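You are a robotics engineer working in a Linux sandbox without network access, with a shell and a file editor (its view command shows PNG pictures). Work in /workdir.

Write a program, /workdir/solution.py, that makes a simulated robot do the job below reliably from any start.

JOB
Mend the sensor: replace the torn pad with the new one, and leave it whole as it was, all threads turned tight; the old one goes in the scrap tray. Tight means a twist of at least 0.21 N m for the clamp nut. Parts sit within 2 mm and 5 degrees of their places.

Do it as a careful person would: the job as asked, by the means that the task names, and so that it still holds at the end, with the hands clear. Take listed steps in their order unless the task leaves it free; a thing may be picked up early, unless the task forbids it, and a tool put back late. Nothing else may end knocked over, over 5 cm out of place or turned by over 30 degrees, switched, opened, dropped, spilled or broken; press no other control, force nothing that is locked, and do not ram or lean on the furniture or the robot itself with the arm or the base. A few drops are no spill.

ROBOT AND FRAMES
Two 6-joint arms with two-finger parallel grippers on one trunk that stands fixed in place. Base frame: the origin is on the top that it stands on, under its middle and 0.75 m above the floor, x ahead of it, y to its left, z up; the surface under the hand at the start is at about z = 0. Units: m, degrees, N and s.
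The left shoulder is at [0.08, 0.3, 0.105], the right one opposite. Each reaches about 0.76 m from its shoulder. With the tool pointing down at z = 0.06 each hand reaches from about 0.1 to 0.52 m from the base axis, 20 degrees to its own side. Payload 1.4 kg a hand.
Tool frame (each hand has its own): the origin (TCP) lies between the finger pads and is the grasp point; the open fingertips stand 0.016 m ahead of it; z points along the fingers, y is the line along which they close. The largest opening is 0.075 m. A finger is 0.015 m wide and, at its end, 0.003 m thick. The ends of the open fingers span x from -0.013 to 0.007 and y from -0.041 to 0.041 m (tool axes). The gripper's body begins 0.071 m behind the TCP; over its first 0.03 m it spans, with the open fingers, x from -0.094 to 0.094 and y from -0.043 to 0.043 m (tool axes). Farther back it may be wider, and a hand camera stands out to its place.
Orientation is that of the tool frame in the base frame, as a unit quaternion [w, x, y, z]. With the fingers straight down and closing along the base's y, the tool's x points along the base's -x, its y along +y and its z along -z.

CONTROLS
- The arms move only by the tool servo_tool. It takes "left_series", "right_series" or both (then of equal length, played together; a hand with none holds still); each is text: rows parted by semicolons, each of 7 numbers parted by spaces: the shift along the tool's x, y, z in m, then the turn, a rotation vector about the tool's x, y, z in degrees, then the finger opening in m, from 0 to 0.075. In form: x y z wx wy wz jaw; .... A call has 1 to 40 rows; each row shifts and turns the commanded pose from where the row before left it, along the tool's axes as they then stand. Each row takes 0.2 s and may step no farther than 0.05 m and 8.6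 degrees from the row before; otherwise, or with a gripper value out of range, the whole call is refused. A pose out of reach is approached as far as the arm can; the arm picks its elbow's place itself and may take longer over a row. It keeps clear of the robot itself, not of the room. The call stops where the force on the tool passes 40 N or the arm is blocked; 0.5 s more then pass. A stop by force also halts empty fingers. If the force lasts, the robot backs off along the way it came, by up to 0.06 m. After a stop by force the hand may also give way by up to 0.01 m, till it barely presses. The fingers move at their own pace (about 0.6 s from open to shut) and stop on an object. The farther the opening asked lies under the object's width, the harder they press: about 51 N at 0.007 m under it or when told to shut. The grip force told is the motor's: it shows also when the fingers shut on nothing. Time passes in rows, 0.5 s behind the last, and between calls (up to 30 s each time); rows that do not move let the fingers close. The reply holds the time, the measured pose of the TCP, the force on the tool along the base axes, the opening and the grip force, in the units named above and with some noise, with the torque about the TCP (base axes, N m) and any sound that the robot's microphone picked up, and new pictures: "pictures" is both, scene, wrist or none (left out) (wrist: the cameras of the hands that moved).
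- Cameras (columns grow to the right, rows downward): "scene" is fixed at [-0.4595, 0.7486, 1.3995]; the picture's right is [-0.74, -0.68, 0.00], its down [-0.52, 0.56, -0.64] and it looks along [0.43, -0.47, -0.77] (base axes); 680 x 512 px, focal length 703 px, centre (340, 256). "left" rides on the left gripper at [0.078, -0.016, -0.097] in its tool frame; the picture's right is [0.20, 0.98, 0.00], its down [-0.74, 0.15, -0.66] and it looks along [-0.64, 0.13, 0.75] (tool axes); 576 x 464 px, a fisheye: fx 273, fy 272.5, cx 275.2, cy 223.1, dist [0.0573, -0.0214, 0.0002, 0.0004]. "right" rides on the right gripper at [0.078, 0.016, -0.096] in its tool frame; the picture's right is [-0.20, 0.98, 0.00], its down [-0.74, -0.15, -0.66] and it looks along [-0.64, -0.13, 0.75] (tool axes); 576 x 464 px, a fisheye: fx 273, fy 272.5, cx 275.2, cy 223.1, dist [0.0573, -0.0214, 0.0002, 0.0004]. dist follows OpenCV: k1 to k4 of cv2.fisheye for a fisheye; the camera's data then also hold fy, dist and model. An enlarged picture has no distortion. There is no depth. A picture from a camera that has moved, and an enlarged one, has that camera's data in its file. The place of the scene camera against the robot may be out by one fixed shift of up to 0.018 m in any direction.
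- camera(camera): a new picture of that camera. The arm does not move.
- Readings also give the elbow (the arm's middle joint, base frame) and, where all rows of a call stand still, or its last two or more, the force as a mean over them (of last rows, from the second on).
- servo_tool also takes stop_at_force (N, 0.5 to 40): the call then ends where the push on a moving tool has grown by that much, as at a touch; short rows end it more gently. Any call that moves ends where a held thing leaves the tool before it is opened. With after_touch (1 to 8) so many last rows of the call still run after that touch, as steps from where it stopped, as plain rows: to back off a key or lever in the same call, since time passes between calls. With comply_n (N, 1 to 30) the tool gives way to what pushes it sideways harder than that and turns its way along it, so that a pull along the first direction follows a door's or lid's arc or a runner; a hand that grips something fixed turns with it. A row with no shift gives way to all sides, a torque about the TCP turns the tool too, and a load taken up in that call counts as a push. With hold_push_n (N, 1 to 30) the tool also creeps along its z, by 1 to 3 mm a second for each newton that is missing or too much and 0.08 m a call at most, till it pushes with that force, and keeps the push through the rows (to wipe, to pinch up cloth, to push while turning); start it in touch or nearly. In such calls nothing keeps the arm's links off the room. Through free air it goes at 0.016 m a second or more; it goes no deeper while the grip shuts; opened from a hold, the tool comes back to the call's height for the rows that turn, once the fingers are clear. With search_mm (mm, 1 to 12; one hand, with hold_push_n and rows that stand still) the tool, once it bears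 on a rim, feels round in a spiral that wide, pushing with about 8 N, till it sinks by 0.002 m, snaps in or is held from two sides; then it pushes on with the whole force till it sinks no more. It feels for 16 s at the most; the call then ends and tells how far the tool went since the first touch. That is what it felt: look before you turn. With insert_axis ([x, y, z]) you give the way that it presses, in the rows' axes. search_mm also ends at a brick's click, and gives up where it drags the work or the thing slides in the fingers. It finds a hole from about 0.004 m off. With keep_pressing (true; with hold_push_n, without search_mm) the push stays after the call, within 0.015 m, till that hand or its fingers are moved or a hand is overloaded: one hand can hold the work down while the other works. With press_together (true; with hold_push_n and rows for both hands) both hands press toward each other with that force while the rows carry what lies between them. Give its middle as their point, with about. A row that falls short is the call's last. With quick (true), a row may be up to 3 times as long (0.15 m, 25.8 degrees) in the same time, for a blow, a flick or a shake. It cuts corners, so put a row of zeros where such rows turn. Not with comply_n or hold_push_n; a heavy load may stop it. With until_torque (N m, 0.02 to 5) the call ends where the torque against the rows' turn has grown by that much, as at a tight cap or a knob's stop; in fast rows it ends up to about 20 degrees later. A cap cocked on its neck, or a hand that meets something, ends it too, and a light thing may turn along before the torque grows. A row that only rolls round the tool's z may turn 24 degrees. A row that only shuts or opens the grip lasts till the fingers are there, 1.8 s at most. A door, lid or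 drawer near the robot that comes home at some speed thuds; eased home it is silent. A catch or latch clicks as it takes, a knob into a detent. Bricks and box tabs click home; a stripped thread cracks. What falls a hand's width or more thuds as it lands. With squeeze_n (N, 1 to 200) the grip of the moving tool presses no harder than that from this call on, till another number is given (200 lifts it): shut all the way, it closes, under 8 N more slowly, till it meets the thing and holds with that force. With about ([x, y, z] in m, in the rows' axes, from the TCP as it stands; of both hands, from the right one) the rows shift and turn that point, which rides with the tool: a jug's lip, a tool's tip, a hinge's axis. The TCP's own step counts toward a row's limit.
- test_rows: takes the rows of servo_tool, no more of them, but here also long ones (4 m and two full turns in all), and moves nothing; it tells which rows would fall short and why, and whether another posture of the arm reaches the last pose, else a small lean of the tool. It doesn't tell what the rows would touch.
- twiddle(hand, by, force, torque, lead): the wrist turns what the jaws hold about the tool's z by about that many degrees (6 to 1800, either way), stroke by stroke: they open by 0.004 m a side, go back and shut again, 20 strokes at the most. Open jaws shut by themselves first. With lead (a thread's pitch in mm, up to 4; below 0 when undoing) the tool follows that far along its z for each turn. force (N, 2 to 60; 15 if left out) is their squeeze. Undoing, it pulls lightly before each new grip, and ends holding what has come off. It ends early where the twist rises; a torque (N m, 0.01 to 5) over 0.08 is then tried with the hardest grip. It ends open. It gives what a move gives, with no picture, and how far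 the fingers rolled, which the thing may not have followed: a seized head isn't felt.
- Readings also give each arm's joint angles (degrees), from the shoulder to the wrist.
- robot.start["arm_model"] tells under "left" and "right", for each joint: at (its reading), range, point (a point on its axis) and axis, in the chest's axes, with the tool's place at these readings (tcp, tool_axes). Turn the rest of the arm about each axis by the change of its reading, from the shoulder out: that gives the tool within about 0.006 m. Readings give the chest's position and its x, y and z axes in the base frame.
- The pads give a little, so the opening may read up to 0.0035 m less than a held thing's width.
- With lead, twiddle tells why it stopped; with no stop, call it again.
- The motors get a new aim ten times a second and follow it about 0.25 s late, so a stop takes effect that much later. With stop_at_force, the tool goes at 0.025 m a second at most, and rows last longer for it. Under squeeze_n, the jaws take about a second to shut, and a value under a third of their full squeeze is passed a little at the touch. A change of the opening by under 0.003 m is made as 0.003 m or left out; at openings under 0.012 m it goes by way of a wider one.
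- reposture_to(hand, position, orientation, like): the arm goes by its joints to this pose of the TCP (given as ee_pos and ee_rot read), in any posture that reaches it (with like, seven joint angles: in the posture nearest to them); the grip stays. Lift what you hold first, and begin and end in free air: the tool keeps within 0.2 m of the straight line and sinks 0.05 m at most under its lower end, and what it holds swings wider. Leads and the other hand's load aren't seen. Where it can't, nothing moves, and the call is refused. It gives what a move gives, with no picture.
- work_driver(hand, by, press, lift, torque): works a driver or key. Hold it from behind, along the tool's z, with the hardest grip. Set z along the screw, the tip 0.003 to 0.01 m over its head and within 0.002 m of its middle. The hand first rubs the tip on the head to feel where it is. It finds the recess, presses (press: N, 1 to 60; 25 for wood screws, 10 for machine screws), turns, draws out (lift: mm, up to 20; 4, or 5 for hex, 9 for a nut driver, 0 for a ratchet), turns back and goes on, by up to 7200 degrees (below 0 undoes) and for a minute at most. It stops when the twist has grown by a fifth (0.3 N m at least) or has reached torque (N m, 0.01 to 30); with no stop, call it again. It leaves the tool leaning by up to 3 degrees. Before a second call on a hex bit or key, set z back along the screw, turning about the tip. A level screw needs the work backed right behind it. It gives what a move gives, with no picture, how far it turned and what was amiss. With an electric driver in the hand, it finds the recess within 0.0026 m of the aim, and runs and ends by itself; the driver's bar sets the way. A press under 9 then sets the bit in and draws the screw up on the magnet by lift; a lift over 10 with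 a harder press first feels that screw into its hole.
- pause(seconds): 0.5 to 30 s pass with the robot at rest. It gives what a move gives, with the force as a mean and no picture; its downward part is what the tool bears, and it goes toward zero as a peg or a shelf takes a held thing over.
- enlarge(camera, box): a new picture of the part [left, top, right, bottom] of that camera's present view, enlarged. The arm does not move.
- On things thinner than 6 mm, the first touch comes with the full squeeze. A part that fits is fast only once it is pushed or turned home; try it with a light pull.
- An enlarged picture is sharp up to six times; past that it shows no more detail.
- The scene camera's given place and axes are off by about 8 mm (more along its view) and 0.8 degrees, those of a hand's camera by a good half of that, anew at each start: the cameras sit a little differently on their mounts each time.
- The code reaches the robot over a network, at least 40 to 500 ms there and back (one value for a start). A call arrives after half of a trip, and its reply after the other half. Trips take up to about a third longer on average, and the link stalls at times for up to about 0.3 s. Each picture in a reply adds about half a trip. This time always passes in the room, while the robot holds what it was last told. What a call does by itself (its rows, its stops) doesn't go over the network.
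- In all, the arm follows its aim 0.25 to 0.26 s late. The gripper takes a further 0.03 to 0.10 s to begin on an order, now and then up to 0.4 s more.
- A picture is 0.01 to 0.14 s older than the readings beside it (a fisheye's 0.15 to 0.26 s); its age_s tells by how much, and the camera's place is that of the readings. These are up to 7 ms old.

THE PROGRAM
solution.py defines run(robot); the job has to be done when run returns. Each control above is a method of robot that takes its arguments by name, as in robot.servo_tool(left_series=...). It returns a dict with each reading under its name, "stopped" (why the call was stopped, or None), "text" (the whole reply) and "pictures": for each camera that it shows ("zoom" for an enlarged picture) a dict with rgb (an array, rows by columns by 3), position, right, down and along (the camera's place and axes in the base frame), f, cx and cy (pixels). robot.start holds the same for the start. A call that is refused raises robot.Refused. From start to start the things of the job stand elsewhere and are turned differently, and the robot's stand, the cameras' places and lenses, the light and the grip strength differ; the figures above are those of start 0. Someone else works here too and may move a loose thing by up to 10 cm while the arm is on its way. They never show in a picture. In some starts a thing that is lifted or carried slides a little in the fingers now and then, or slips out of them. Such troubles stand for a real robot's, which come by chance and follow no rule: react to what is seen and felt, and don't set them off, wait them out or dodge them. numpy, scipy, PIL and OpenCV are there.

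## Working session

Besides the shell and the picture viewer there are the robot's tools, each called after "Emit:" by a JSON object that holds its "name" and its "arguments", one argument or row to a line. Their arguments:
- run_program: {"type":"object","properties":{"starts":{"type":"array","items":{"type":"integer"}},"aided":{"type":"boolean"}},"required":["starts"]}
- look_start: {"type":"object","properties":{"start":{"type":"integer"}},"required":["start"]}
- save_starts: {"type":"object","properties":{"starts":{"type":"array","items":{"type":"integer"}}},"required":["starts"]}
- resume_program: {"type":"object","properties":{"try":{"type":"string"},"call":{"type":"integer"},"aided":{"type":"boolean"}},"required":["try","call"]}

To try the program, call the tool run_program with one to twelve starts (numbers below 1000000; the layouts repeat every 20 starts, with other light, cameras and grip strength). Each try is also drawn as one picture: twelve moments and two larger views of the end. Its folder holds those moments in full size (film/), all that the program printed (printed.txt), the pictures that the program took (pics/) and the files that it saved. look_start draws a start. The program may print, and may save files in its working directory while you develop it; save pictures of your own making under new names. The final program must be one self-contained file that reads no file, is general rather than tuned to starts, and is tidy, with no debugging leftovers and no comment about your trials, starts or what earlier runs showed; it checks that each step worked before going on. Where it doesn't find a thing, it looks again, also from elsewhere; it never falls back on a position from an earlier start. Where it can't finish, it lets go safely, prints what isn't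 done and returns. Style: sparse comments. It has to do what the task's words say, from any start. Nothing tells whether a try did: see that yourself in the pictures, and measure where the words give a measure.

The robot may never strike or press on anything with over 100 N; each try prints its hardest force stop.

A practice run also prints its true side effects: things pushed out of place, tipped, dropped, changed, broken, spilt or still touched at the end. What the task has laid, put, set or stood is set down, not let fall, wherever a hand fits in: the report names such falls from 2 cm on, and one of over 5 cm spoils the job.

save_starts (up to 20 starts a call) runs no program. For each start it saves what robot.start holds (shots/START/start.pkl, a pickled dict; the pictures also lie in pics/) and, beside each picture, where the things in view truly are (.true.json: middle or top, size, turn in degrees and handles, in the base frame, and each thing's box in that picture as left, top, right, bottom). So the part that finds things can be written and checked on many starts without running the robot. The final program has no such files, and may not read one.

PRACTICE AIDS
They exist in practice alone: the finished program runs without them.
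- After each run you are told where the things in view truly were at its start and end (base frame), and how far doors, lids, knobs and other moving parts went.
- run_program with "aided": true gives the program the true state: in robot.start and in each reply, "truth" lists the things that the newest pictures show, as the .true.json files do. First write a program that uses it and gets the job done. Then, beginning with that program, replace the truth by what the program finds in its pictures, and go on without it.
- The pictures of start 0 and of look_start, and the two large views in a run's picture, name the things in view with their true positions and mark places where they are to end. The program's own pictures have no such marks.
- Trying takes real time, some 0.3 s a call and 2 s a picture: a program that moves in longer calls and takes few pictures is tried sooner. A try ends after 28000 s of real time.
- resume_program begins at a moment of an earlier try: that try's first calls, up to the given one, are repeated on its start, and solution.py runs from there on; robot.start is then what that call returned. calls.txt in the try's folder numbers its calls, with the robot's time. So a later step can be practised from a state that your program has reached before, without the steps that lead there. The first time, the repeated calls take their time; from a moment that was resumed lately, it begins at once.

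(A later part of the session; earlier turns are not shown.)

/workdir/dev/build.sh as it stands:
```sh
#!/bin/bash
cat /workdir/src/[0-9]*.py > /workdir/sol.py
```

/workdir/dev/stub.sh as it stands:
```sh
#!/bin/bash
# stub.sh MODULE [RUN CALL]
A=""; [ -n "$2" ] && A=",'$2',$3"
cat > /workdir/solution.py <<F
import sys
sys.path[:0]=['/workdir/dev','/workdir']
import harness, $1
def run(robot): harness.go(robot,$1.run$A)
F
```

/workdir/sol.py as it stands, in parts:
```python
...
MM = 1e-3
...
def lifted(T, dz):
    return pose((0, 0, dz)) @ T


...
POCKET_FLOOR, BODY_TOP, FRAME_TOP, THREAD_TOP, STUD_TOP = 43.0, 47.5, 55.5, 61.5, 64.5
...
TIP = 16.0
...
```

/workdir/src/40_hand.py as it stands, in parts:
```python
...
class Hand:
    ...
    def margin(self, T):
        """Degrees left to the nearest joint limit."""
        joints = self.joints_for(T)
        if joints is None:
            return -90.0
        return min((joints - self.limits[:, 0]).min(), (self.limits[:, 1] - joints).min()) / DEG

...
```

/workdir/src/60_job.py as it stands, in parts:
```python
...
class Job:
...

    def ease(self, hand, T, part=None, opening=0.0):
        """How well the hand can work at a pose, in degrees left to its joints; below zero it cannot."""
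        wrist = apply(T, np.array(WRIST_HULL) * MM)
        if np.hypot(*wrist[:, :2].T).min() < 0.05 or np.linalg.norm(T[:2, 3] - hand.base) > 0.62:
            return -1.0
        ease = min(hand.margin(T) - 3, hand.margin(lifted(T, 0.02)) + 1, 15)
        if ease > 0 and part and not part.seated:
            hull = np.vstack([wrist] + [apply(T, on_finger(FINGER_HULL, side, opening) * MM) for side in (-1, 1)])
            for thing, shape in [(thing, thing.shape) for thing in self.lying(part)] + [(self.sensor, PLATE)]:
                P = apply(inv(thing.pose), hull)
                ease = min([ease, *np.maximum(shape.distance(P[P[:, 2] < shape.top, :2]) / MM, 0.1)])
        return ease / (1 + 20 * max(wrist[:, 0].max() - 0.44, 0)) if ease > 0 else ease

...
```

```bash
        if not self.holder(part):
            choice = self.plan(part, goals)
            if choice is None:
                self.park(self.lift(part), self.hands)
                choice = self.plan(part, goals)
            if choice is None:
                raise Failed('no hand can bring the %s to its place' % part.name)
            self.take(part, *choice)
        return self.holder(part)

    def lift(self, part):
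        if not self.holder(part):
            choice = self.plan(part)
            if choice is None:
                raise Failed('the %s is out of reach' % part.name)
            self.take(part, *choice)
        return self.holder(part)

    def release(self, hand):
        part, hand.held = hand.held, None
        part.pose = hand.pose @ part.hold
        hand.relax()
        hand.grip(min(hand.width + 0.018, OPEN))
        hand.move(lifted(hand.aim, 0.028), 0.005)

    def set_down(self, hand, point):
        """Lower the held part by touch; tells whether it came to rest at the point's height."""
        part = hand.held
        goals = [pose(point, yaw=yaw) for yaw in range(0, 360, 30)]
        best = self.best_goal(hand, goals)
        if best is None:
            return False
        self.go(hand, lifted(goals[best], 0.04) @ inv(part.hold))
        self.check_hold(hand)
        hand.move(lifted(goals[best], 0.012) @ inv(part.hold), 0.005)
        if not hand.feel(-1, 0.03) or (hand.pose @ part.hold)[2, 3] > point[2] + 0.008:
            return False
        self.release(hand)
        self.locate(hand, part)
        return True

    def park(self, hand, hands):
        """Lay the held part on the bare table, where all of the given hands reach it."""
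        near = np.mean([hand.home[:2, 3] for hand in hands], 0)
        for point in sorted(LOOKOUTS, key=lambda p: np.linalg.norm(p[:2] - near))[:5]:
            spot = self.free_spot(hands, hand.held)
            if spot is not None:
                self.survey(hand, np.r_[spot, 0])
                spot = self.free_spot(hands, hand.held)
            if spot is None:
                self.survey(hand, point)
            elif self.set_down(hand, (*spot, 0)):
                return
            else:
                self.bare[np.linalg.norm(GRID - spot, axis=-1) < 0.03] = False
        raise Failed('there is no room for the %s' % hand.held.name)

    def insert(self, part):
        """Bring a part into its seat and keep hold of it."""
        seats = [part.seat @ pose(yaw=turn) for turn in part.turns]
        hand = self.fetch(part, [self.sensor.pose @ seat for seat in seats])
        best = self.best_goal(hand, [self.sensor.pose @ seat for seat in seats])
        if best is None:
            raise Retry('the %s lies badly in the fingers' % part.name)

        def tool(height):
            return lifted(self.sensor.pose @ seats[best], height * MM) @ inv(part.hold)
        for height in (STUD_TOP + 15 - part.seat[2, 3] / MM, part.entry + 7, part.entry + 3):
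            self.go(hand, tool(height))
            if not self.check_hold(hand):
                self.park(hand, [hand])
                raise Retry('the %s could not be made out in the fingers' % part.name)
            self.sight(hand)
        hand.settle(tool(part.entry + 1.5), 0.35 * MM)
        for radius in (1.2, 2.0, 2.8, None):
            hand.feel(-1, (part.entry + 8) * MM, 1.5 * MM)
            if (hand.pose @ part.hold)[2, 3] < part.seat[2, 3] + min(part.entry / 2, 2.5) * MM:
                return hand
            if radius:
                hand.relax()
                hand.wiggle(radius * MM, radius)
        raise Retry('the %s does not go in' % part.name)

    # ------------------------------------------------------------ threads

    def over_nut(self, hand, nut, roll, rise=0.0):
        """The hand on a nut, with the fingertips above the pad."""
        height = max(nut.seat[2, 3] / MM + nut.tip, POCKET_FLOOR + PAD_HEIGHT + 2) + TIP + rise
        return hand.facing((*(self.sensor.pose @ nut.seat)[:2, 3], height * MM), roll)

    def swing(self, hand, nut):
        """The widest range through which the hand can roll on a nut."""
        best, low = (0, 0), None
        for roll in range(-110, 111, 10):
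            T = self.over_nut(hand, nut, roll)
            T[2, 3] = (THREAD_TOP + TIP) * MM
            if self.ease(hand, T) <= 0:
                low = None
            elif low is None:
                low = roll
            elif roll - low > best[1] - best[0]:
                best = low, roll
        return best

    def reach_nut(self, nut, way):
        """Put the open fingers round a nut, ready to undo it (way 1) or do it up (-1)."""
        hands = sorted(self.hands, key=lambda hand: np.linalg.norm(self.place(nut)[:2, 3] - hand.base))
        hand, swing = max(((hand, self.swing(hand, nut)) for hand in hands), key=lambda item: np.ptp(item[1]))
        if np.ptp(swing) < 30:
            raise Failed('a clamp nut is out of reach')
        first, last = swing[::way]
        hand.jaw = NUT_OPEN
        for roll in (last, (first + last) / 2, first):
            self.go(hand, self.over_nut(hand, nut, roll, 24))
            self.sight(hand)
        hand.move(self.over_nut(hand, nut, first), 0.004)
        return hand, first, last

    def stroke(self, hand, nut, end):
        """Roll the hand round a nut; if it grips, it follows the thread."""
        start = hand.aim
        roll = wrap(heading(start) - hand.azimuth(start))
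        turns = (end - roll) / 360 * hand.gripping
        first, last = (start[2, 3], start[2, 3] + turns * THREAD_PITCH * MM)
        if not hand.gripping:
            last = self.over_nut(hand, nut, end)[2, 3]
        n, xy = int(abs(end - roll) / 12) + 1, self.place(nut)[:2, 3]
        hand.follow([hand.facing((*xy, first + (last - first) * k), roll + (end - roll) * k)
                     for k in np.minimum(np.arange(1, n + 2) / n, 1)], quick=True)
        nut.engaged = np.clip(nut.engaged - turns, -0.5, THREAD_TURNS + 0.5)

    def regrip(self, hand, nut, roll, jaw):
        if hand.gripping:
            hand.grip(NUT_OPEN)
            self.stroke(hand, nut, roll)
        self.sight(hand)
        hand.settle(self.over_nut(hand, nut, roll), 1.2 * MM, 2)
        hand.grip(jaw)
        if not 0.0255 < hand.width < 0.03:
            hand.grip(NUT_OPEN)
            nut.pose, nut.doubted = self.place(nut), True
            raise Retry('the fingers did not close on a clamp nut')

    def comes_off(self, hand, nut):
        """Pull lightly on a nut. If it is free, it stays in the hand."""
        aim, nut.hold = hand.aim, inv(hand.pose) @ self.place(nut)
        if hand.feel(1, 0.007):
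            hand.follow([aim, aim])
            return False
        hand.held, nut.seated, nut.engaged = nut, False, 0.0
        return True

    def undo(self, nut):
        hand, first, last = self.reach_nut(nut, 1)
        for count in range(int(12 * 360 / (last - first))):
            self.regrip(hand, nut, first, NUT_LIGHT if count else NUT_FIRM)
            self.stroke(hand, nut, last)
            if nut.engaged < 0.2 and self.comes_off(hand, nut):
                return
        raise Failed('a clamp nut does not come off')

    def start_thread(self, nut):
        nut.engaged = 0.0
        hand = self.insert(nut)
        hand.relax()
        hand.held, nut.seated = None, True
        self.stroke(hand, nut, self.swing(hand, nut)[0])
        hand.grip(NUT_OPEN)

    def do_up(self, nut):
        """Run a nut down with a light grip, then tighten it in small steps. Drag is what a free nut takes."""
        hand, first, last = self.reach_nut(nut, -1)
        drags, caught = [], False
        while nut.engaged < THREAD_TURNS + 0.3:
            self.regrip(hand, nut, first, NUT_LIGHT)
            self.stroke(hand, nut, last)
            if len(drags) > 1 and hand.torque[2] > np.median(drags) + 0.17:
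                break
            drags.append(hand.torque[2])
            if not caught and self.comes_off(hand, nut):
                raise Retry('a clamp nut did not catch its thread')
            caught = True
        drag = np.clip(np.median(drags), 0.0, 0.3) if drags else 0.15
        for _ in range(4):
            self.regrip(hand, nut, first, NUT_FIRM)
            roll = first
            while roll > last and hand.torque[2] < drag + TIGHT:
                roll -= 4 if hand.torque[2] > drag + 0.1 else 8
                self.stroke(hand, nut, roll)
            if hand.torque[2] >= drag + TIGHT:
                hand.nudge([0, 0, 0, 0, 0, difference(hand.pose, hand.aim)[5]])
                hand.grip(NUT_OPEN)
                hand.move(lifted(hand.aim, 0.024), 0.005)
                nut.engaged = THREAD_TURNS
                if not self.inspect(hand, nut):
                    raise Failed('a clamp nut jammed before it was down')
                nut.tight = True
                return
        raise Failed('a clamp nut does not get tight')

    # ------------------------------------------------------------ steps

    def wake(self, hand):
        """Tell how the hand's camera sits, and how the arm's readings err."""
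        for point in sorted(LOOKOUTS, key=lambda p: np.linalg.norm(p[:2] - hand.base))[:5]:
            if hand.find_fingers():
                break
            self.go(hand, hand.viewpoint(point))
        else:
            raise Failed('the %s camera does not show the fingers' % hand.name)
        between = np.r_[np.mean([hand.base for hand in self.hands], 0) + [0.2, 0], 0]
        self.learn(*self.search(self.sensor, between if self.sensor.pose is None else self.sensor.pose[:3, 3], [hand]))
        for roll in (-55, 55):
            self.go(hand, hand.viewpoint(self.sensor.middle(self.sensor.pose), 0.135) @ pose(yaw=roll))
            self.sight(hand)

    def prepare(self):
        for hand in self.hands:
            hand.withdraw()
        for hand in self.hands:
            if len(hand.sightings) < 3:
                self.wake(hand)
        for thing, hand in ((self.tray, self.hands[1]), (self.new, self.hands[0])):
            if thing.pose is None:
                self.find(thing, hand.base + [0.27, 0])

    def in_the_way(self, part):
        return PLATE.distance(apply(inv(self.sensor.pose) @ part.pose, part.shape.corners())[:, :2]).min() < 0.003

    def remove(self, part):
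        if part.seated and part in self.nuts:
            self.undo(part)
        if part.seated or self.holder(part) or self.in_the_way(part):
            hand = self.lift(part)
            self.park(hand, [hand])

    def scrapped(self):
        return not (self.old.seated or self.holder(self.old)) and \
            self.tray.shape.distance(apply(inv(self.tray.pose), self.old.pose[:3, 3])[:2]) < -0.022

    def scrap(self):
        if not self.scrapped():
            hand = self.fetch(self.old, [self.tray.pose @ pose((0, 0, TRAY_FLOOR * MM), yaw=a) for a in range(0, 360, 45)])
            for height in (0.16, TRAVEL):
                self.go(hand, hand.viewpoint(self.tray.pose[:3, 3] * [1, 1, 0], height))
                self.locate(hand, self.tray)
            if not self.set_down(hand, (*self.tray.pose[:2, 3], TRAY_FLOOR * MM)):
                raise Retry('the torn pad did not get down to the floor of the tray')
            hand.move(lifted(hand.aim, 0.05))
            self.locate(hand, self.tray)
        if not self.scrapped():
            raise Retry('the torn pad is not in the tray')

    def fit(self, part):
        if not part.seated:
            hand = self.insert(part)
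            self.release(hand)
            part.seated = True
            if not self.inspect(hand, part):
                raise Retry('the %s is not in its seat' % part.name)

    def fasten(self, nut):
        if not nut.seated:
            self.start_thread(nut)
        self.do_up(nut)

    def recover(self):
        """Free the fingers of a nut that is on its stud, and find what has gone astray."""
        for hand in self.hands:
            if hand.gripping and not hand.held:
                hand.grip(min(hand.width + 0.018, OPEN))
        for thing in self.things:
            if thing.doubted:
                self.find(thing, thing.pose[:2, 3])

    def attempt(self, step, *things):
        for _ in range(8):
            try:
                self.recover()
                return step(*things)
            except Retry as trouble:
                print('Trying again:', trouble)
        raise Failed('the step went wrong again and again')

    def leave(self):
        """Lay down what is still held and take the hands away."""
        for hand in self.hands:
            for action in (lambda: hand.held and self.park(hand, [hand]),
                           lambda: hand.held and hand.feel(-1, 0.2, 4 * MM) and self.release(hand),
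                           lambda: hand.held or hand.grip(min(max(hand.jaw, hand.width + 0.018 * hand.gripping), OPEN)),
                           hand.withdraw):
                try:
                    action()
                except (Failed, Retry) as trouble:
                    print('While leaving:', trouble)

    def mend(self):
        steps = [('find the parts', self.prepare),
                 ('take off the first nut', self.remove, self.nuts[0]),
                 ('take off the second nut', self.remove, self.nuts[1]),
                 ('take off the frame', self.remove, self.frame),
                 ('put the torn pad in the tray', self.scrap),
                 ('fit the new pad', self.fit, self.new),
                 ('fit the frame', self.fit, self.frame),
                 ('tighten the first nut', self.fasten, self.nuts[0]),
                 ('tighten the second nut', self.fasten, self.nuts[1])]
        try:
            while steps:
                self.attempt(*steps[0][1:])
                steps.pop(0)
            print('The sensor is mended.')
        except Failed as trouble:
            print('Gave up: %s. Not done: %s.' % (trouble, ', '.join(step[0] for step in steps)))
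        self.leave()


def run(robot):
    Job(robot).mend()
E
cat > dev/full.py <<'E'
"""Dev only: runs sol.Job with tracing."""
import sol, functools, time, cv2, numpy as np
from dbg import *
R=[None]; D=[0]; LAST=[]; N=[0]
def name(a):
    if isinstance(a,(sol.Thing,sol.Hand)): return a.name+(('+' if a.seat[0,3]>0 else '-') if isinstance(a,sol.Nut) else '')
    if isinstance(a,np.ndarray) and a.shape==(4,4): return '[%.1f %.1f %.1f y%.1f t%.1f]'%(*a[:3,3]*1000,yaw_of(a),tilt_of(a))
    if isinstance(a,np.ndarray): return str(a.round(3))
    if isinstance(a,(list,tuple)): return '('+','.join(name(x) for x in a[:3])+')' if len(a)<4 else '(..)'
    if isinstance(a,(float,np.floating)): return '%.4g'%a
    if isinstance(a,sol.Picture): return 'pic'
    return str(a)
def log(*a): print('%4d %6.1f'%(R[0].n,R[0].clock),' '*D[0]+' '.join(str(x) for x in a))
def st(h): return 'at %s lag %s w %.1f F %s M %s'%(name(h.pose@DOWN),sx(difference(h.aim,h.pose)).round(1),h.width*1000,h.force,h.torque)
def trace(cls,n,before=True,after=None):
    f=getattr(cls,n)
    @functools.wraps(f)
    def g(self,*a,**k):
        if before: log(n,*[name(x) for x in a])
        D[0]+=1
        try: r=f(self,*a,**k)
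        finally: D[0]-=1
        if after: log(n,*([] if before else [name(x) for x in a]),'->',name(r) if r is not None else '',after(self,a,r))
        return r
    setattr(cls,n,g)
for n in 'find search take park set_down insert undo do_up start_thread wake remove scrap fit fasten leave release reach_nut'.split():
    if hasattr(sol.Job,n): trace(sol.Job,n)
for n in 'plan free_spot inspect swing comes_off'.split(): trace(sol.Job,n,False,lambda s,a,r:'')
trace(sol.Job,'stroke',False,lambda s,a,r:'eng %.2f '%a[1].engaged+st(a[0]))
for n in 'feel settle wiggle'.split(): trace(sol.Hand,n,False,lambda s,a,r:st(s))
trace(sol.Hand,'find_fingers',False,lambda s,a,r:show(inv(s.given_mount)@s.mount))
_grip=sol.Hand.grip
def grip(s,jaw):
    _grip(s,jaw)
    if s.gripping: log('grip %.1f'%(jaw*1000),st(s))
sol.Hand.grip=grip
_init=sol.Match.__init__
def init(s,*a,**k): _init(s,*a,**k); LAST.append(s)
sol.Match.__init__=init
_see=sol.Job.see
def see(s,hand,thing,guess,doubt):
    LAST.clear(); t=time.process_time(); pic,T=_see(s,hand,thing,guess,doubt)
    m=max(LAST,key=lambda m:m.count) if LAST else None
    mid=pose((0,0,thing.shape.top))
    log('see',hand.name[0],name(thing),doubt,'q %.2f n %d'%(m.quality,m.count) if m else '','NONE' if T is None else 'innov %s'%show(inv(guess@mid)@pic.pose@T@mid).round(1),'' if T is None else name(pic.pose@T),'cpu %.1f'%(time.process_time()-t))
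    im=draw(m) if m else pic.rgb.astype(np.uint8).copy()
    if not m and T is not None:
        for u in pic.project(apply(T,thing.shape.corners()[:len(thing.shape.corners())//2])): cv2.circle(im,tuple(u.round().astype(int).tolist()),2,(0,255,0),-1)
    cv2.imwrite('s%04d.jpg'%R[0].n,im[...,::-1],[cv2.IMWRITE_JPEG_QUALITY,85])
    return pic,T
sol.Job.see=see
def run(robot):
    R[0]=robot; sol.run(robot); log('END')
E
dev/build.sh; cat > dev/t_plan.py <<'E'
import sys,time; sys.path[:0]=['/workdir/dev','/workdir']
from lay import *
for k in range(20):
    T=things(k); J=Job(Fake(start(k))); J.sensor.pose=P(T['touch sensor'][0]); J.tray.pose=P(T['scrap tray'][0]); p=T['pad'][0]
    J.new.pose=pose([*p['centre'][:2],p['centre'][2]-.009],yaw=p['yaw']); f=lambda c:c and (c[0].name[0],*c[1:])
    t=time.time()
    print(k,[[J.swing(h,n) for h in J.hands] for n in J.nuts],'frame',f(J.plan(J.frame)),'old',f(J.plan(J.old,[J.tray.pose@pose((0,0,.004),yaw=a) for a in range(0,360,45)])),'new',f(J.plan(J.new,[J.sensor.pose@J.new.seat@pose(yaw=a) for a in (0,180)])),'%.1f s'%(time.time()-t))
E
python3 dev/t_plan.py
```

```text
0 [[(-110, 110), (-110, -60)], [(-60, 110), (-110, 80)]] frame ('l', 0, 0) old ('r', 90, 0) new ('l', 0, 0) 0.6 s
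1 [[(-110, 110), (-110, -60)], [(-110, 110), (-110, 110)]] frame ('l', 0, 0) old ('r', 180, 0) new ('l', 0, 0) 0.6 s
2 [[(-110, 110), (-110, -50)], [(-110, 110), (-110, 110)]] frame ('l', 180, 0) old ('r', 270, 0) new ('l', 180, 0) 0.5 s
3 [[(-110, 110), (0, 0)], [(-110, 110), (-110, -50)]] frame ('l', 0, 0) old ('r', 180, -15) new ('l', 0, 0) 1.4 s
4 [[(-110, 110), (0, 0)], [(-110, 110), (-110, -70)]] frame ('l', 0, 0) old ('r', 180, -15) new ('l', 0, 0) 0.8 s
5 [[(-110, 110), (-110, -50)], [(-110, 110), (-110, 110)]] frame ('l', 0, 0) old ('r', 180, 0) new ('l', 0, 0) 0.3 s
6 [[(-110, -90), (-110, 110)], [(0, 0), (-110, 110)]] frame ('r', 180, 0) old ('r', 180, 0) new ('l', 0, 8) 0.6 s
7 [[(-110, 110), (-110, -100)], [(-110, 110), (-110, 110)]] frame ('l', 0, 0) old ('r', 180, -8) new ('l', 0, 0) 0.4 s
8 [[(-110, 110), (-110, 110)], [(0, 0), (-110, 110)]] frame ('r', 180, 0) old ('r', 180, 0) new ('l', 0, -8) 0.8 s
9 [[(-110, 110), (-110, 110)], [(-110, 110), (-110, 110)]] frame ('r', 180, 0) old ('r', 180, 0) new ('l', 0, 0) 0.2 s
10 [[(-110, 110), (-110, 110)], [(-110, 110), (-110, 110)]] frame ('r', 0, 0) old ('r', 0, 0) new ('l', 180, 0) 0.5 s
11 [[(-110, 110), (0, 0)], [(-110, -30), (-110, -50)]] frame ('l', 0, 0) old ('r', 180, -15) new ('l', 180, 0) 1.3 s
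12 [[(-60, 30), (-30, 60)], [(-110, 110), (-110, 110)]] frame ('r', 180, 0) old ('r', 180, 0) new ('l', 0, 0) 0.2 s
13 [[(-110, -20), (0, 0)], [(0, 0), (-110, 110)]] frame ('r', 180, -8) old ('r', 180, -8) new ('l', 0, -15) 1.1 s
14 [[(-110, 110), (-110, 110)], [(-110, -70), (-110, 110)]] frame ('r', 180, 0) old ('r', 180, 0) new ('l', 0, -8) 0.3 s
15 [[(-110, 110), (-110, 110)], [(-110, 110), (-110, 110)]] frame ('l', 0, 0) old ('r', 180, 0) new ('l', 0, 0) 0.6 s
16 [[(-110, -50), (-110, 110)], [(0, 0), (-110, 110)]] frame ('r', 180, 0) old ('r', 180, 0) new ('l', 180, -15) 0.8 s
17 [[(-110, 110), (-110, 110)], [(-110, 110), (-110, 110)]] frame ('l', 0, 0) old ('r', 0, 0) new ('l', 0, 0) 0.2 s
18 [[(-110, 110), (0, 0)], [(-110, 110), (-110, 110)]] frame ('l', 0, 0) old ('r', 180, -15) new ('l', 90, 0) 0.6 s
19 [[(-110, 110), (-110, 110)], [(-110, 110), (-110, 110)]] frame ('l', 0, 0) old ('r', 180, 0) new ('l', 0, 0) 0.3 s
```

```bash
cd /workdir; python3 - <<'E'
p='src/60_job.py'; s=open(p).read()
s=s.replace("def ease(self, hand, T, part=None, opening=0.0):","def ease(self, hand, T, part=None, opening=0.0, lift=0.02):")
s=s.replace("hand.margin(lifted(T, 0.02)) + 1","hand.margin(lifted(T, lift)) + 1")
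s=s.replace("""            T[2, 3] = (THREAD_TOP + TIP) * MM
            if self.ease(hand, T) <= 0:""","""            T[2, 3] = (THREAD_TOP + nut.tip + TIP) * MM
            if self.ease(hand, T, lift=0.0) <= 0:""")
open(p,'w').write(s)
E
dev/build.sh; dev/stub.sh full; python3 dev/t_plan.py | sed -n '12p;14p'
```

```text
11 [[(-110, 110), (0, 0)], [(-110, -20), (-110, -50)]] frame ('l', 0, 0) old ('r', 180, -15) new ('l', 180, 0) 1.3 s
13 [[(-110, -10), (0, 0)], [(-110, -100), (-110, 110)]] frame ('r', 180, -8) old ('r', 180, -8) new ('l', 0, -15) 1.0 s
```

Emit:
{"name": "run_program", "arguments": {
  "starts": [1,10],
  "aided": true
}}

```text
start 1: the program ran to its end; ended at 819 s after 590 calls; force stops 0; side effects: none; picture: runs/013_start1/film.png
truly, at the start (base frame, m): touch sensor middle [0.265, 0.044, 0.032], turned -73.0 degrees; pad middle [0.337, 0.244, 0.017], turned 40.0 degrees; clamp frame middle [0.265, 0.044, 0.052], turned -73.0 degrees; clamp nut middle [0.252, 0.087, 0.063], turned -73.0 degrees; clamp nut middle [0.279, 0.0, 0.063], turned -73.0 degrees; torn pad middle [0.265, 0.044, 0.052], turned -73.0 degrees; scrap top [0.369, -0.233, 0.004], turned -106.0 degrees; kitting board middle [0.373, 0.248, 0.004], turned -90.0 degrees; scrap tray middle [0.369, -0.233, 0.013], turned -106.0 degrees; small white box middle [0.531, 0.401, 0.034], turned -90.0 degrees; leaflet middle [0.565, 0.089, 0.133], turned -91.0 degrees; violet test lamp middle [0.486, -0.536, 0.042], turned 142.0 degrees; test lamp switch middle [0.467, -0.561, 0.03], turned to 7.0 degrees (shut -7.0, open 7.0); tracker power switch middle [0.495, -0.7, 0.051], turned to -7.0 degrees (shut -7.0, open 7.0); mailer box lid middle [0.79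, -0.097, 0.075], turned to -0.0 degrees (shut 0.0, open 125.0)
truly, at the end (base frame, m): touch sensor middle [0.266, 0.044, 0.032], turned -73.0 degrees; pad middle [0.264, 0.047, 0.054], turned -73.0 degrees; clamp frame middle [0.204, 0.347, 0.004], turned 31.0 degrees; clamp nut middle [0.175, -0.021, 0.008], turned -179.0 degrees; clamp nut middle [0.244, 0.214, 0.008], turned -125.0 degrees; torn pad middle [0.365, -0.233, 0.013], turned -88.0 degrees; scrap top [0.369, -0.233, 0.004], turned -106.0 degrees; grey lead middle [0.126, -0.644, 0.011]; table scale tare button middle [0.244, 0.67, 0.019], slid to -0.0 (shut 0.0, open 0.002); scrap tray middle [0.369, -0.233, 0.013], turned -106.0 degrees; kitting board middle [0.373, 0.248, 0.004], turned -90.0 degrees; test lamp switch middle [0.467, -0.561, 0.03], turned to 7.0 degrees (shut -7.0, open 7.0); grey plug middle [0.028, -0.62, 0.015], turned -90.0 degrees; violet test lamp middle [0.486, -0.536, 0.042], turned 142.0 degrees; grey plug middle [0.028, -0.668, 0.015], turned -90.0 degrees; yellow lead middle [0.125, -0.738, 0.011]
truly, parts that move: test lamp switch turns from -7 (shut) to 7 (open) degrees: 7 at the start, 7 to 7 on the way, 7 at the end; tracker power switch turns from -7 (shut) to 7 (open) degrees: -7 at the start, -7 to -7 on the way, -7 at the end; mailer box lid turns from 0 (shut) to 125 (open) degrees: -0 at the start, -0 to -0 on the way, -0 at the end; log key slides from 0 (shut) to 5 (open) mm: -0 at the start, -0 to -0 on the way, -0 at the end; table scale tare button slides from 0 (shut) to 2 (open) mm: -0 at the start, -0 to -0 on the way, -0 at the end

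start 10: the program ran to its end; ended at 895 s after 584 calls; force stops 0; side effects: none; picture: runs/013_start10/film.png
truly, at the start (base frame, m): touch sensor middle [0.279, 0.006, 0.032], turned -32.0 degrees; pad middle [0.278, 0.362, 0.017], turned -130.0 degrees; clamp frame middle [0.279, 0.006, 0.052], turned -32.0 degrees; clamp nut middle [0.24, 0.03, 0.063], turned -32.0 degrees; clamp nut middle [0.318, -0.018, 0.063], turned -32.0 degrees; torn pad middle [0.279, 0.006, 0.052], turned -32.0 degrees; scrap top [0.346, -0.21, 0.004], turned -106.0 degrees; kitting board middle [0.294, 0.311, 0.004], turned -124.0 degrees; scrap tray middle [0.346, -0.21, 0.013], turned -106.0 degrees; small white box middle [0.481, 0.451, 0.034], turned -90.0 degrees; leaflet middle [0.519, 0.127, 0.133], turned -91.0 degrees; violet test lamp middle [0.436, -0.486, 0.042], turned 142.0 degrees; test lamp switch middle [0.417, -0.511, 0.03], turned to 7.0 degrees (shut -7.0, open 7.0); tracker power switch middle [0.445, -0.65, 0.051], turned to -7.0 degrees (shut -7.0, open 7.0); blue marker box middle [0.665, -0.57, 0.034], turned -102.0 degrees; log key middle [0.445, -0.7, 0.048], slid to -0.0 (shut 0.0, open 0.005)
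truly, at the end (base frame, m): touch sensor middle [0.279, 0.006, 0.032], turned -32.0 degrees; pad middle [0.279, 0.006, 0.052], turned 148.0 degrees; clamp frame middle [0.28, 0.01, 0.068], turned 147.0 degrees; clamp nut middle [0.36, 0.132, 0.008], turned -162.0 degrees; clamp nut middle [0.218, -0.104, 0.008], turned -125.0 degrees; torn pad middle [0.338, -0.212, 0.013], turned -119.0 degrees; scrap top [0.346, -0.21, 0.004], turned -106.0 degrees; kitting board middle [0.294, 0.311, 0.004], turned -124.0 degrees; test lamp switch middle [0.417, -0.511, 0.03], turned to 7.0 degrees (shut -7.0, open 7.0); violet test lamp middle [0.436, -0.486, 0.042], turned 142.0 degrees; grey lead middle [0.076, -0.594, 0.011]; scrap tray middle [0.346, -0.21, 0.013], turned -106.0 degrees; small white box middle [0.481, 0.451, 0.034], turned -90.0 degrees; table scale tare button middle [0.194, 0.72, 0.019], slid to -0.0 (shut 0.0, open 0.002); tracker power switch middle [0.445, -0.65, 0.051], turned to -7.0 degrees (shut -7.0, open 7.0); grey plug middle [-0.022, -0.57, 0.015], turned -90.0 degrees
truly, parts that move: test lamp switch turns from -7 (shut) to 7 (open) degrees: 7 at the start, 7 to 7 on the way, 7 at the end; tracker power switch turns from -7 (shut) to 7 (open) degrees: -7 at the start, -7 to -7 on the way, -7 at the end; log key slides from 0 (shut) to 5 (open) mm: -0 at the start, -0 to -0 on the way, -0 at the end; calibration key slides from 0 (shut) to 5 (open) mm: -0 at the start, -0 to -0 on the way, -0 at the end; table scale tare button slides from 0 (shut) to 2 (open) mm: -0 at the start, -0 to -0 on the way, -0 at the end; record key slides from 0 (shut) to 5 (open) mm: -0 at the start, -0 to -0 on the way, -0 at the end; mailer box lid turns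 from 0 (shut) to 125 (open) degrees: -0 at the start, -0 to -0 on the way, -0 at the end
```

```bash
cd /workdir/runs/013_start1; wc -l out.txt; head -75 out.txt | cut -c1-190
```

```text
364 out.txt
   2    5.3 wake left
   3    5.3  find_fingers -> True [  3.26   3.29 -11.05   0.33   0.01  -0.14]
   3    5.3  search sensor [0.26 0.   0.  ] (left)
   6   10.5   see l sensor 22 q 0.94 n 594 innov [ 1.2  1.1  3.4  0.3 -2.1  3.3] [271.1 55.5 3.4 y105.3 t2.1] cpu 0.6
   8   14.3  see l sensor 6 q 0.94 n 559 innov [ 1.4  4.7 -0.7  0.6  0.   0.1] [269.3 46.7 -0.7 y105.4 t0.6] cpu 0.1
  10   18.6  see l sensor 6 q 0.94 n 554 innov [-0.6 -0.1  0.9 -0.4  0.3 -0.7] [275.5 46.0 0.9 y104.6 t0.5] cpu 0.1
  10   18.6 wake right
  11   18.6  find_fingers -> True [-2.87 -5.93  7.81  0.2  -0.13  0.15]
  11   18.6  search sensor [0.28 0.05 0.  ] (right)
  15   30.1   see r sensor 22 q 0.87 n 497 innov [ 1.  -1.6  1.2  2.2 -1.9  4.9] [258.0 44.9 1.3 y106.9 t2.9] cpu 0.5
  17   33.7  see r sensor 6 q 0.85 n 578 innov [ 2.9 -0.6  1.4 -0.3 -0.6  0.3] [274.7 50.4 1.5 y105.6 t0.6] cpu 0.1
  19   37.9  see r sensor 6 q 0.86 n 430 innov [-0.2  0.9 -1.6  0.9  0.2 -0.6] [273.2 45.9 -1.6 y104.7 t0.9] cpu 0.1
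  19   37.9 find scrap tray [ 0.33 -0.3 ]
  19   37.9  search scrap tray [ 0.33 -0.3   0.  ] (left,right)
  22   41.3   see r scrap tray 22  innov [ 4.7 -4.7 -0.  -0.  -0.   6. ] [373.0 -233.5 -0.0 y78.0 t0.0] cpu 0.3
  22   41.3 find new pad [0.33 0.3 ]
  22   41.3  search new pad [0.33 0.3  0.  ] (left,right)
  26   46.5   see l new pad 50  innov [  5.2 -57.7  -3.4   1.9   0.1  27.1] [350.0 251.6 4.6 y38.1 t1.9] cpu 0.1
  26   46.5 remove clamp nut-
  26   46.5  undo clamp nut-
  26   46.5   reach_nut clamp nut- 1
  26   46.5    swing left clamp nut- -> (-110,110) 
  26   46.5    swing right clamp nut- -> (-110,110) 
  29   52.3    see l sensor 6 q 0.86 n 497 innov [-1.6  0.4 -1.2  0.4 -0.   0.5] [274.4 45.0 -1.3 y105.8 t0.4] cpu 0.1
  33   59.2    see l sensor 6 q 0.91 n 481 innov [ 1.7 -0.4 -0.2 -0.2 -0.2 -0.2] [274.9 48.7 -0.2 y105.1 t0.3] cpu 0.1
  37   66.0    see l sensor 6 q 0.95 n 524 innov [-2.3 -1.4  1.9 -0.3  0.6  0.1] [277.2 44.4 1.9 y105.4 t0.7] cpu 0.1
  39   68.5   see l sensor 6 q 0.95 n 508 innov [-0.3  0.6 -0.3 -0.1  0.1  0.1] [274.4 46.3 -0.3 y105.4 t0.1] cpu 0.1
  40   69.7   settle [286.9 2.4 79.0 y17.3 t0.0] 0.0012 2 ->  at [286.4 3.0 78.4 y-162.7 t0.4] lag [ 2.  -0.8 -0.6 -0.1 -1.   0. ] w 46.1 F [ 1.7 -3.1  0.2] M [0.04 0.07 0.02]
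  41   70.7   grip 18.0 at [286.7 1.8 77.8 y-162.7 t0.3] lag [ 1.6  0.4 -0.   0.2 -0.6  0. ] w 26.7 F [ 1.3 -3.4 -0.3] M [0.38 0.2  0.02]
  42   75.3   stroke left clamp nut- 110 ->  eng 5.39 at [286.1 2.4 78.1 y55.7 t0.5] lag [ 0.9 -0.   0.4 -0.3 -0.4  1.6] w 26.7 F [ 2.6 -3.1  0.5] M [-0.3  -0.32 -0.04]
  44   81.3   stroke left clamp nut- -110 ->  eng 5.39 at [285.5 3.4 79.7 y-161.9 t0.4] lag [ 1.4 -1.  -0.7 -0.4 -0.2 -0.8] w 45.8 F [ 2.7 -3.5  1.3] M [0.02 0.   0.03]
  45   81.3   see l sensor 6 q 0.95 n 389 innov [-1.  -0.6  0.3  0.   0.  -1. ] [275.6 45.9 0.3 y104.3 t0.1] cpu 0.1
  47   83.5   settle [286.9 2.4 79.0 y17.3 t0.0] 0.0012 2 ->  at [286.8 1.7 79.2 y-163.3 t0.4] lag [ 0.3 -0.8 -1.  -0.1 -0.4  0.2] w 45.8 F [ 1.8 -1.   0.3] M [ 0.02  0.02 -0.04]
  48   84.7   grip 25.0 at [286.4 2.0 79.4 y-163.3 t0.2] lag [ 0.7 -1.  -1.1 -0.4 -0.3  0.2] w 26.9 F [-0.3  3.3 -0.8] M [ 0.08  0.09 -0.02]
  49   89.3   stroke left clamp nut- 110 ->  eng 4.78 at [286.1 3.0 79.3 y55.8 t0.6] lag [ 0.9 -0.6 -0.5 -0.2 -0.6  1.5] w 26.7 F [ 3.4 -3.6 -0.3] M [ 0.06 -0.13 -0.05]
  51   95.3   stroke left clamp nut- -110 ->  eng 4.78 at [285.8 4.2 79.7 y-162.1 t0.6] lag [ 1.1 -1.8 -0.7 -0.1 -0.6 -0.6] w 45.8 F [ 2.6 -4.9  0.4] M [0.03 0.04 0.03]
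  52   95.3   see l sensor 6 q 0.95 n 391 innov [-1.1 -1.1  0.3 -0.1  0.2 -0.2] [276.3 45.8 0.3 y105.1 t0.2] cpu 0.1
  53   96.7   settle [286.9 2.4 79.0 y17.3 t0.0] 0.0012 2 ->  at [285.8 2.3 79.0 y-162.9 t0.1] lag [ 2.  -1.5 -0.7 -0.1 -0.7 -0.3] w 45.8 F [-0.2  0.9  0.4] M [-0.01  0.09  0.05]
  54   97.7   grip 25.0 at [286.2 3.2 79.2 y-162.9 t0.2] lag [ 1.6 -2.4 -0.9 -0.3 -0.7 -0.3] w 26.7 F [ 1.9 -5.   3.3] M [0.17 0.09 0.01]
  55  102.3   stroke left clamp nut- 110 ->  eng 4.16 at [285.3 3.3 79.3 y55.7 t0.8] lag [ 1.7 -1.  -0.4 -0.2 -0.7  1.6] w 26.7 F [ 1.4 -2.1 -0.2] M [-0.11 -0.19 -0.03]
  57  107.9   stroke left clamp nut- -110 ->  eng 4.16 at [286.2 3.1 79.9 y-162.2 t0.8] lag [ 0.7 -0.7 -0.9 -0.3 -0.7 -0.5] w 45.6 F [-0.1  0.4 -0.6] M [0.01 0.04 0.04]
  58  107.9   see l sensor 6 q 0.95 n 399 innov [ 1.4 -0.6  0.1  0.1 -0.2  0.3] [274.9 48.4 0.1 y105.6 t0.3] cpu 0.1
  60  110.1   settle [286.9 2.4 79.0 y17.3 t0.0] 0.0012 2 ->  at [286.6 1.9 79.9 y-163.2 t0.3] lag [ 1.7  0.5 -1.8  0.2 -0.9  0.5] w 45.6 F [ 2.2 -4.8  0.9] M [0.02 0.07 0.01]
  61  111.3   grip 25.0 at [286.3 2.2 79.3 y-163.2 t0.2] lag [ 2.   0.2 -1.3 -0.  -0.9  0.5] w 27.0 F [-3.2  3.9  0.1] M [-0.04 -0.08  0.02]
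  62  115.9   stroke left clamp nut- 110 ->  eng 3.55 at [285.1 2.6 79.0 y55.5 t0.7] lag [ 1.8 -0.2 -0.3  0.  -0.7  1.8] w 26.9 F [ 2.2 -3.4  0.1] M [-0.09 -0.19 -0.06]
  64  121.8   stroke left clamp nut- -110 ->  eng 3.55 at [285.0 3.3 79.8 y-162.1 t0.6] lag [ 1.9 -0.9 -0.8 -0.2 -0.6 -0.6] w 45.9 F [ 3.5 -4.   0.4] M [0.   0.07 0.03]
  65  121.8   see l sensor 6 q 0.95 n 392 innov [-0.7  1.1 -0.3 -0.1  0.1 -0. ] [274.1 45.7 -0.3 y105.3 t0.2] cpu 0.1
  66  123.1   settle [286.9 2.4 79.0 y17.3 t0.0] 0.0012 2 ->  at [287.5 2.0 79.8 y-163.0 t0.3] lag [ 1.2 -0.3 -1.5 -0.3 -0.7 -0.3] w 45.9 F [ 1.3 -0.6  0.8] M [-0.02  0.04  0.03]
  67  124.2   grip 25.0 at [287.1 2.8 80.0 y-163.2 t0.1] lag [ 1.6 -1.1 -1.8 -0.2 -0.6 -0.1] w 27.0 F [ 4.  -4.4  2.8] M [0.19 0.17 0.05]
  68  128.9   stroke left clamp nut- 110 ->  eng 2.94 at [285.2 2.2 79.6 y55.5 t0.7] lag [ 1.8  0.2 -0.8  0.  -0.7  1.8] w 27.0 F [ 1.6 -3.9 -0.1] M [-0.11 -0.25 -0.07]
  70  135.0   stroke left clamp nut- -110 ->  eng 2.94 at [285.6 3.4 79.6 y-161.9 t0.8] lag [ 1.3 -1.  -0.6 -0.3 -0.7 -0.8] w 46.1 F [ 2.8 -4.7  0.9] M [0.01 0.08 0.05]
  71  135.0   see l sensor 6 q 0.96 n 404 innov [ 1.1 -0.2 -0.4  0.1  0.1 -0.1] [274.6 47.8 -0.4 y105.2 t0.1] cpu 0.1
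  73  137.3   settle [286.9 2.4 79.0 y17.3 t0.0] 0.0012 2 ->  at [286.9 2.1 79.3 y-163.1 t0.2] lag [ 2.  -0.  -0.4  0.2 -1.   0. ] w 46.1 F [ 3.2 -4.7  0.3] M [0.03 0.07 0.04]
  74  138.5   grip 25.0 at [286.5 1.7 79.3 y-163.2 t0.1] lag [ 2.4  0.4 -0.4  0.  -1.   0.2] w 26.9 F [-2.6  4.8  1. ] M [ 0.   -0.02  0.  ]
  75  143.2   stroke left clamp nut- 110 ->  eng 2.33 at [285.8 2.2 79.3 y55.6 t0.5] lag [ 1.2  0.2  0.3  0.  -0.6  1.7] w 26.7 F [ 3.3 -4.9  0. ] M [-0.09 -0.2  -0.05]
  77  149.3   stroke left clamp nut- -110 ->  eng 2.33 at [285.0 3.5 80.0 y-161.9 t0.8] lag [ 1.9 -1.2 -0.8 -0.4 -0.7 -0.8] w 45.6 F [ 2.6 -5.   0.7] M [-0.01  0.03  0.04]
  78  149.3   see l sensor 6 q 0.95 n 390 innov [-0.4  0.6 -0.2 -0.1 -0.1  0. ] [274.3 46.2 -0.2 y105.3 t0.1] cpu 0.1
  79  150.6   settle [286.9 2.4 79.2 y17.3 t0.0] 0.0012 2 ->  at [286.4 2.1 79.5 y-163.2 t0.3] lag [ 2.3 -0.8 -1.  -0.1 -0.8 -0.2] w 45.6 F [ 2.  -4.3  0.1] M [-0.01  0.08  0.05]
  80  151.6   grip 25.0 at [287.8 2.6 79.2 y-163.2 t0.3] lag [ 0.9 -1.2 -0.7 -0.1 -0.8 -0.2] w 26.7 F [ 1.6 -2.  -0.2] M [-0.04  0.01  0.03]
  81  156.2   stroke left clamp nut- 110 ->  eng 1.71 at [286.0 2.9 79.3 y55.7 t0.5] lag [ 0.9 -0.6 -0.3 -0.1 -0.5  1.6] w 26.7 F [ 3.6 -5.1  1.1] M [-0.06 -0.11 -0.11]
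  83  162.5   stroke left clamp nut- -110 ->  eng 1.71 at [285.6 2.3 80.0 y-161.9 t0.8] lag [ 1.3  0.  -0.2 -0.4 -0.8 -0.8] w 45.6 F [ 2.5 -5.1  1.5] M [0.04 0.05 0.03]
  84  162.5   see l sensor 6 q 0.95 n 398 innov [-0.6 -0.2  0.6  0.1 -0.   0.1] [275.1 46.2 0.6 y105.4 t0.1] cpu 0.1
  85  163.8   settle [286.9 2.4 79.8 y17.3 t0.0] 0.0012 2 ->  at [285.9 2.3 80.2 y-163.1 t0.4] lag [ 2.2  0.2 -0.7 -0.  -0.8 -0.3] w 45.6 F [ 2.6 -3.8  1.3] M [-0.02  0.09  0.05]
  86  164.8   grip 25.0 at [287.0 3.3 80.1 y-163.0 t0.4] lag [ 1.1 -0.8 -0.6 -0.  -0.8 -0.4] w 27.0 F [ 0.9 -1.7 -0.2] M [-0.07 -0.11  0.06]
  87  169.6   stroke left clamp nut- 110 ->  eng 1.10 at [285.6 3.2 80.3 y55.8 t0.7] lag [ 1.3 -0.8 -0.2 -0.4 -0.6  1.5] w 27.0 F [ 2.4 -2.6  0.5] M [-0.14 -0.17 -0.08]
  89  175.3   stroke left clamp nut- -110 ->  eng 1.10 at [286.6 3.9 81.2 y-162.2 t0.5] lag [ 0.4 -1.6 -0.8 -0.3 -0.4 -0.5] w 45.9 F [ 2.4 -3.1  0.2] M [0.07 0.01 0.02]
  90  175.3   see l sensor 6 q 0.96 n 403 innov [ 0.1  0.5 -0.1  0.  -0.1 -0.3] [274.3 46.8 -0.1 y105.0 t0.1] cpu 0.2
  91  176.6   settle [286.9 2.4 80.4 y17.3 t0.0] 0.0012 2 ->  at [286.3 2.0 81.0 y-162.8 t0.1] lag [ 1.  -1.  -1.3 -0.2 -0.5 -0.3] w 45.9 F [ 3.  -4.8  0.8] M [0.02 0.04 0.04]
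  92  177.8   grip 25.0 at [286.4 2.4 80.9 y-162.8 t0.1] lag [ 0.9 -1.4 -1.2 -0.3 -0.5 -0.3] w 27.0 F [-0.3  3.1 -0.3] M [-0.02 -0.04  0.04]
  93  182.5   stroke left clamp nut- 110 ->  eng 0.49 at [286.2 3.3 80.8 y55.5 t0.5] lag [ 0.7 -0.9 -0.5 -0.3 -0.3  1.8] w 27.0 F [ 2.1 -2.5 -0.1] M [-0.11 -0.21 -0.06]
  95  188.5   stroke left clamp nut- -110 ->  eng 0.49 at [285.6 3.5 83.0 y-162.3 t0.5] lag [ 1.3 -1.1 -2.  -0.2 -0.4 -0.4] w 46.1 F [ 2.5 -4.1  1. ] M [0.02 0.04 0.05]
  96  188.5   see l sensor 6 q 0.95 n 405 innov [-0.2 -0.2  0.2  0.   0.   0.1] [275.1 46.6 0.2 y105.4 t0.1] cpu 0.1
  98  190.8   settle [286.9 2.4 81.0 y17.3 t0.0] 0.0012 2 ->  at [286.7 1.9 79.1 y-163.0 t0.1] lag [ 1.5 -0.8 -1.3 -0.3 -0.5 -0. ] w 46.1 F [ 3.6 -5.1  0.5] M [0.03 0.06 0.04]
  99  192.0   grip 25.0 at [286.6 2.7 79.0 y-163.0 t0.0] lag [ 1.6 -1.5 -1.2 -0.4 -0.5 -0. ] w 26.7 F [-1.4  3.  -0.4] M [ 0.02 -0.05  0.03]
 100  196.6   stroke left clamp nut- 110 ->  eng -0.12 at [285.9 2.9 79.6 y55.8 t0.7] lag [ 1.  -0.6 -1.3 -0.2 -0.6  1.5] w 26.7 F [ 2.7 -4.1  1.1] M [ 0.   -0.07 -0.03]
```

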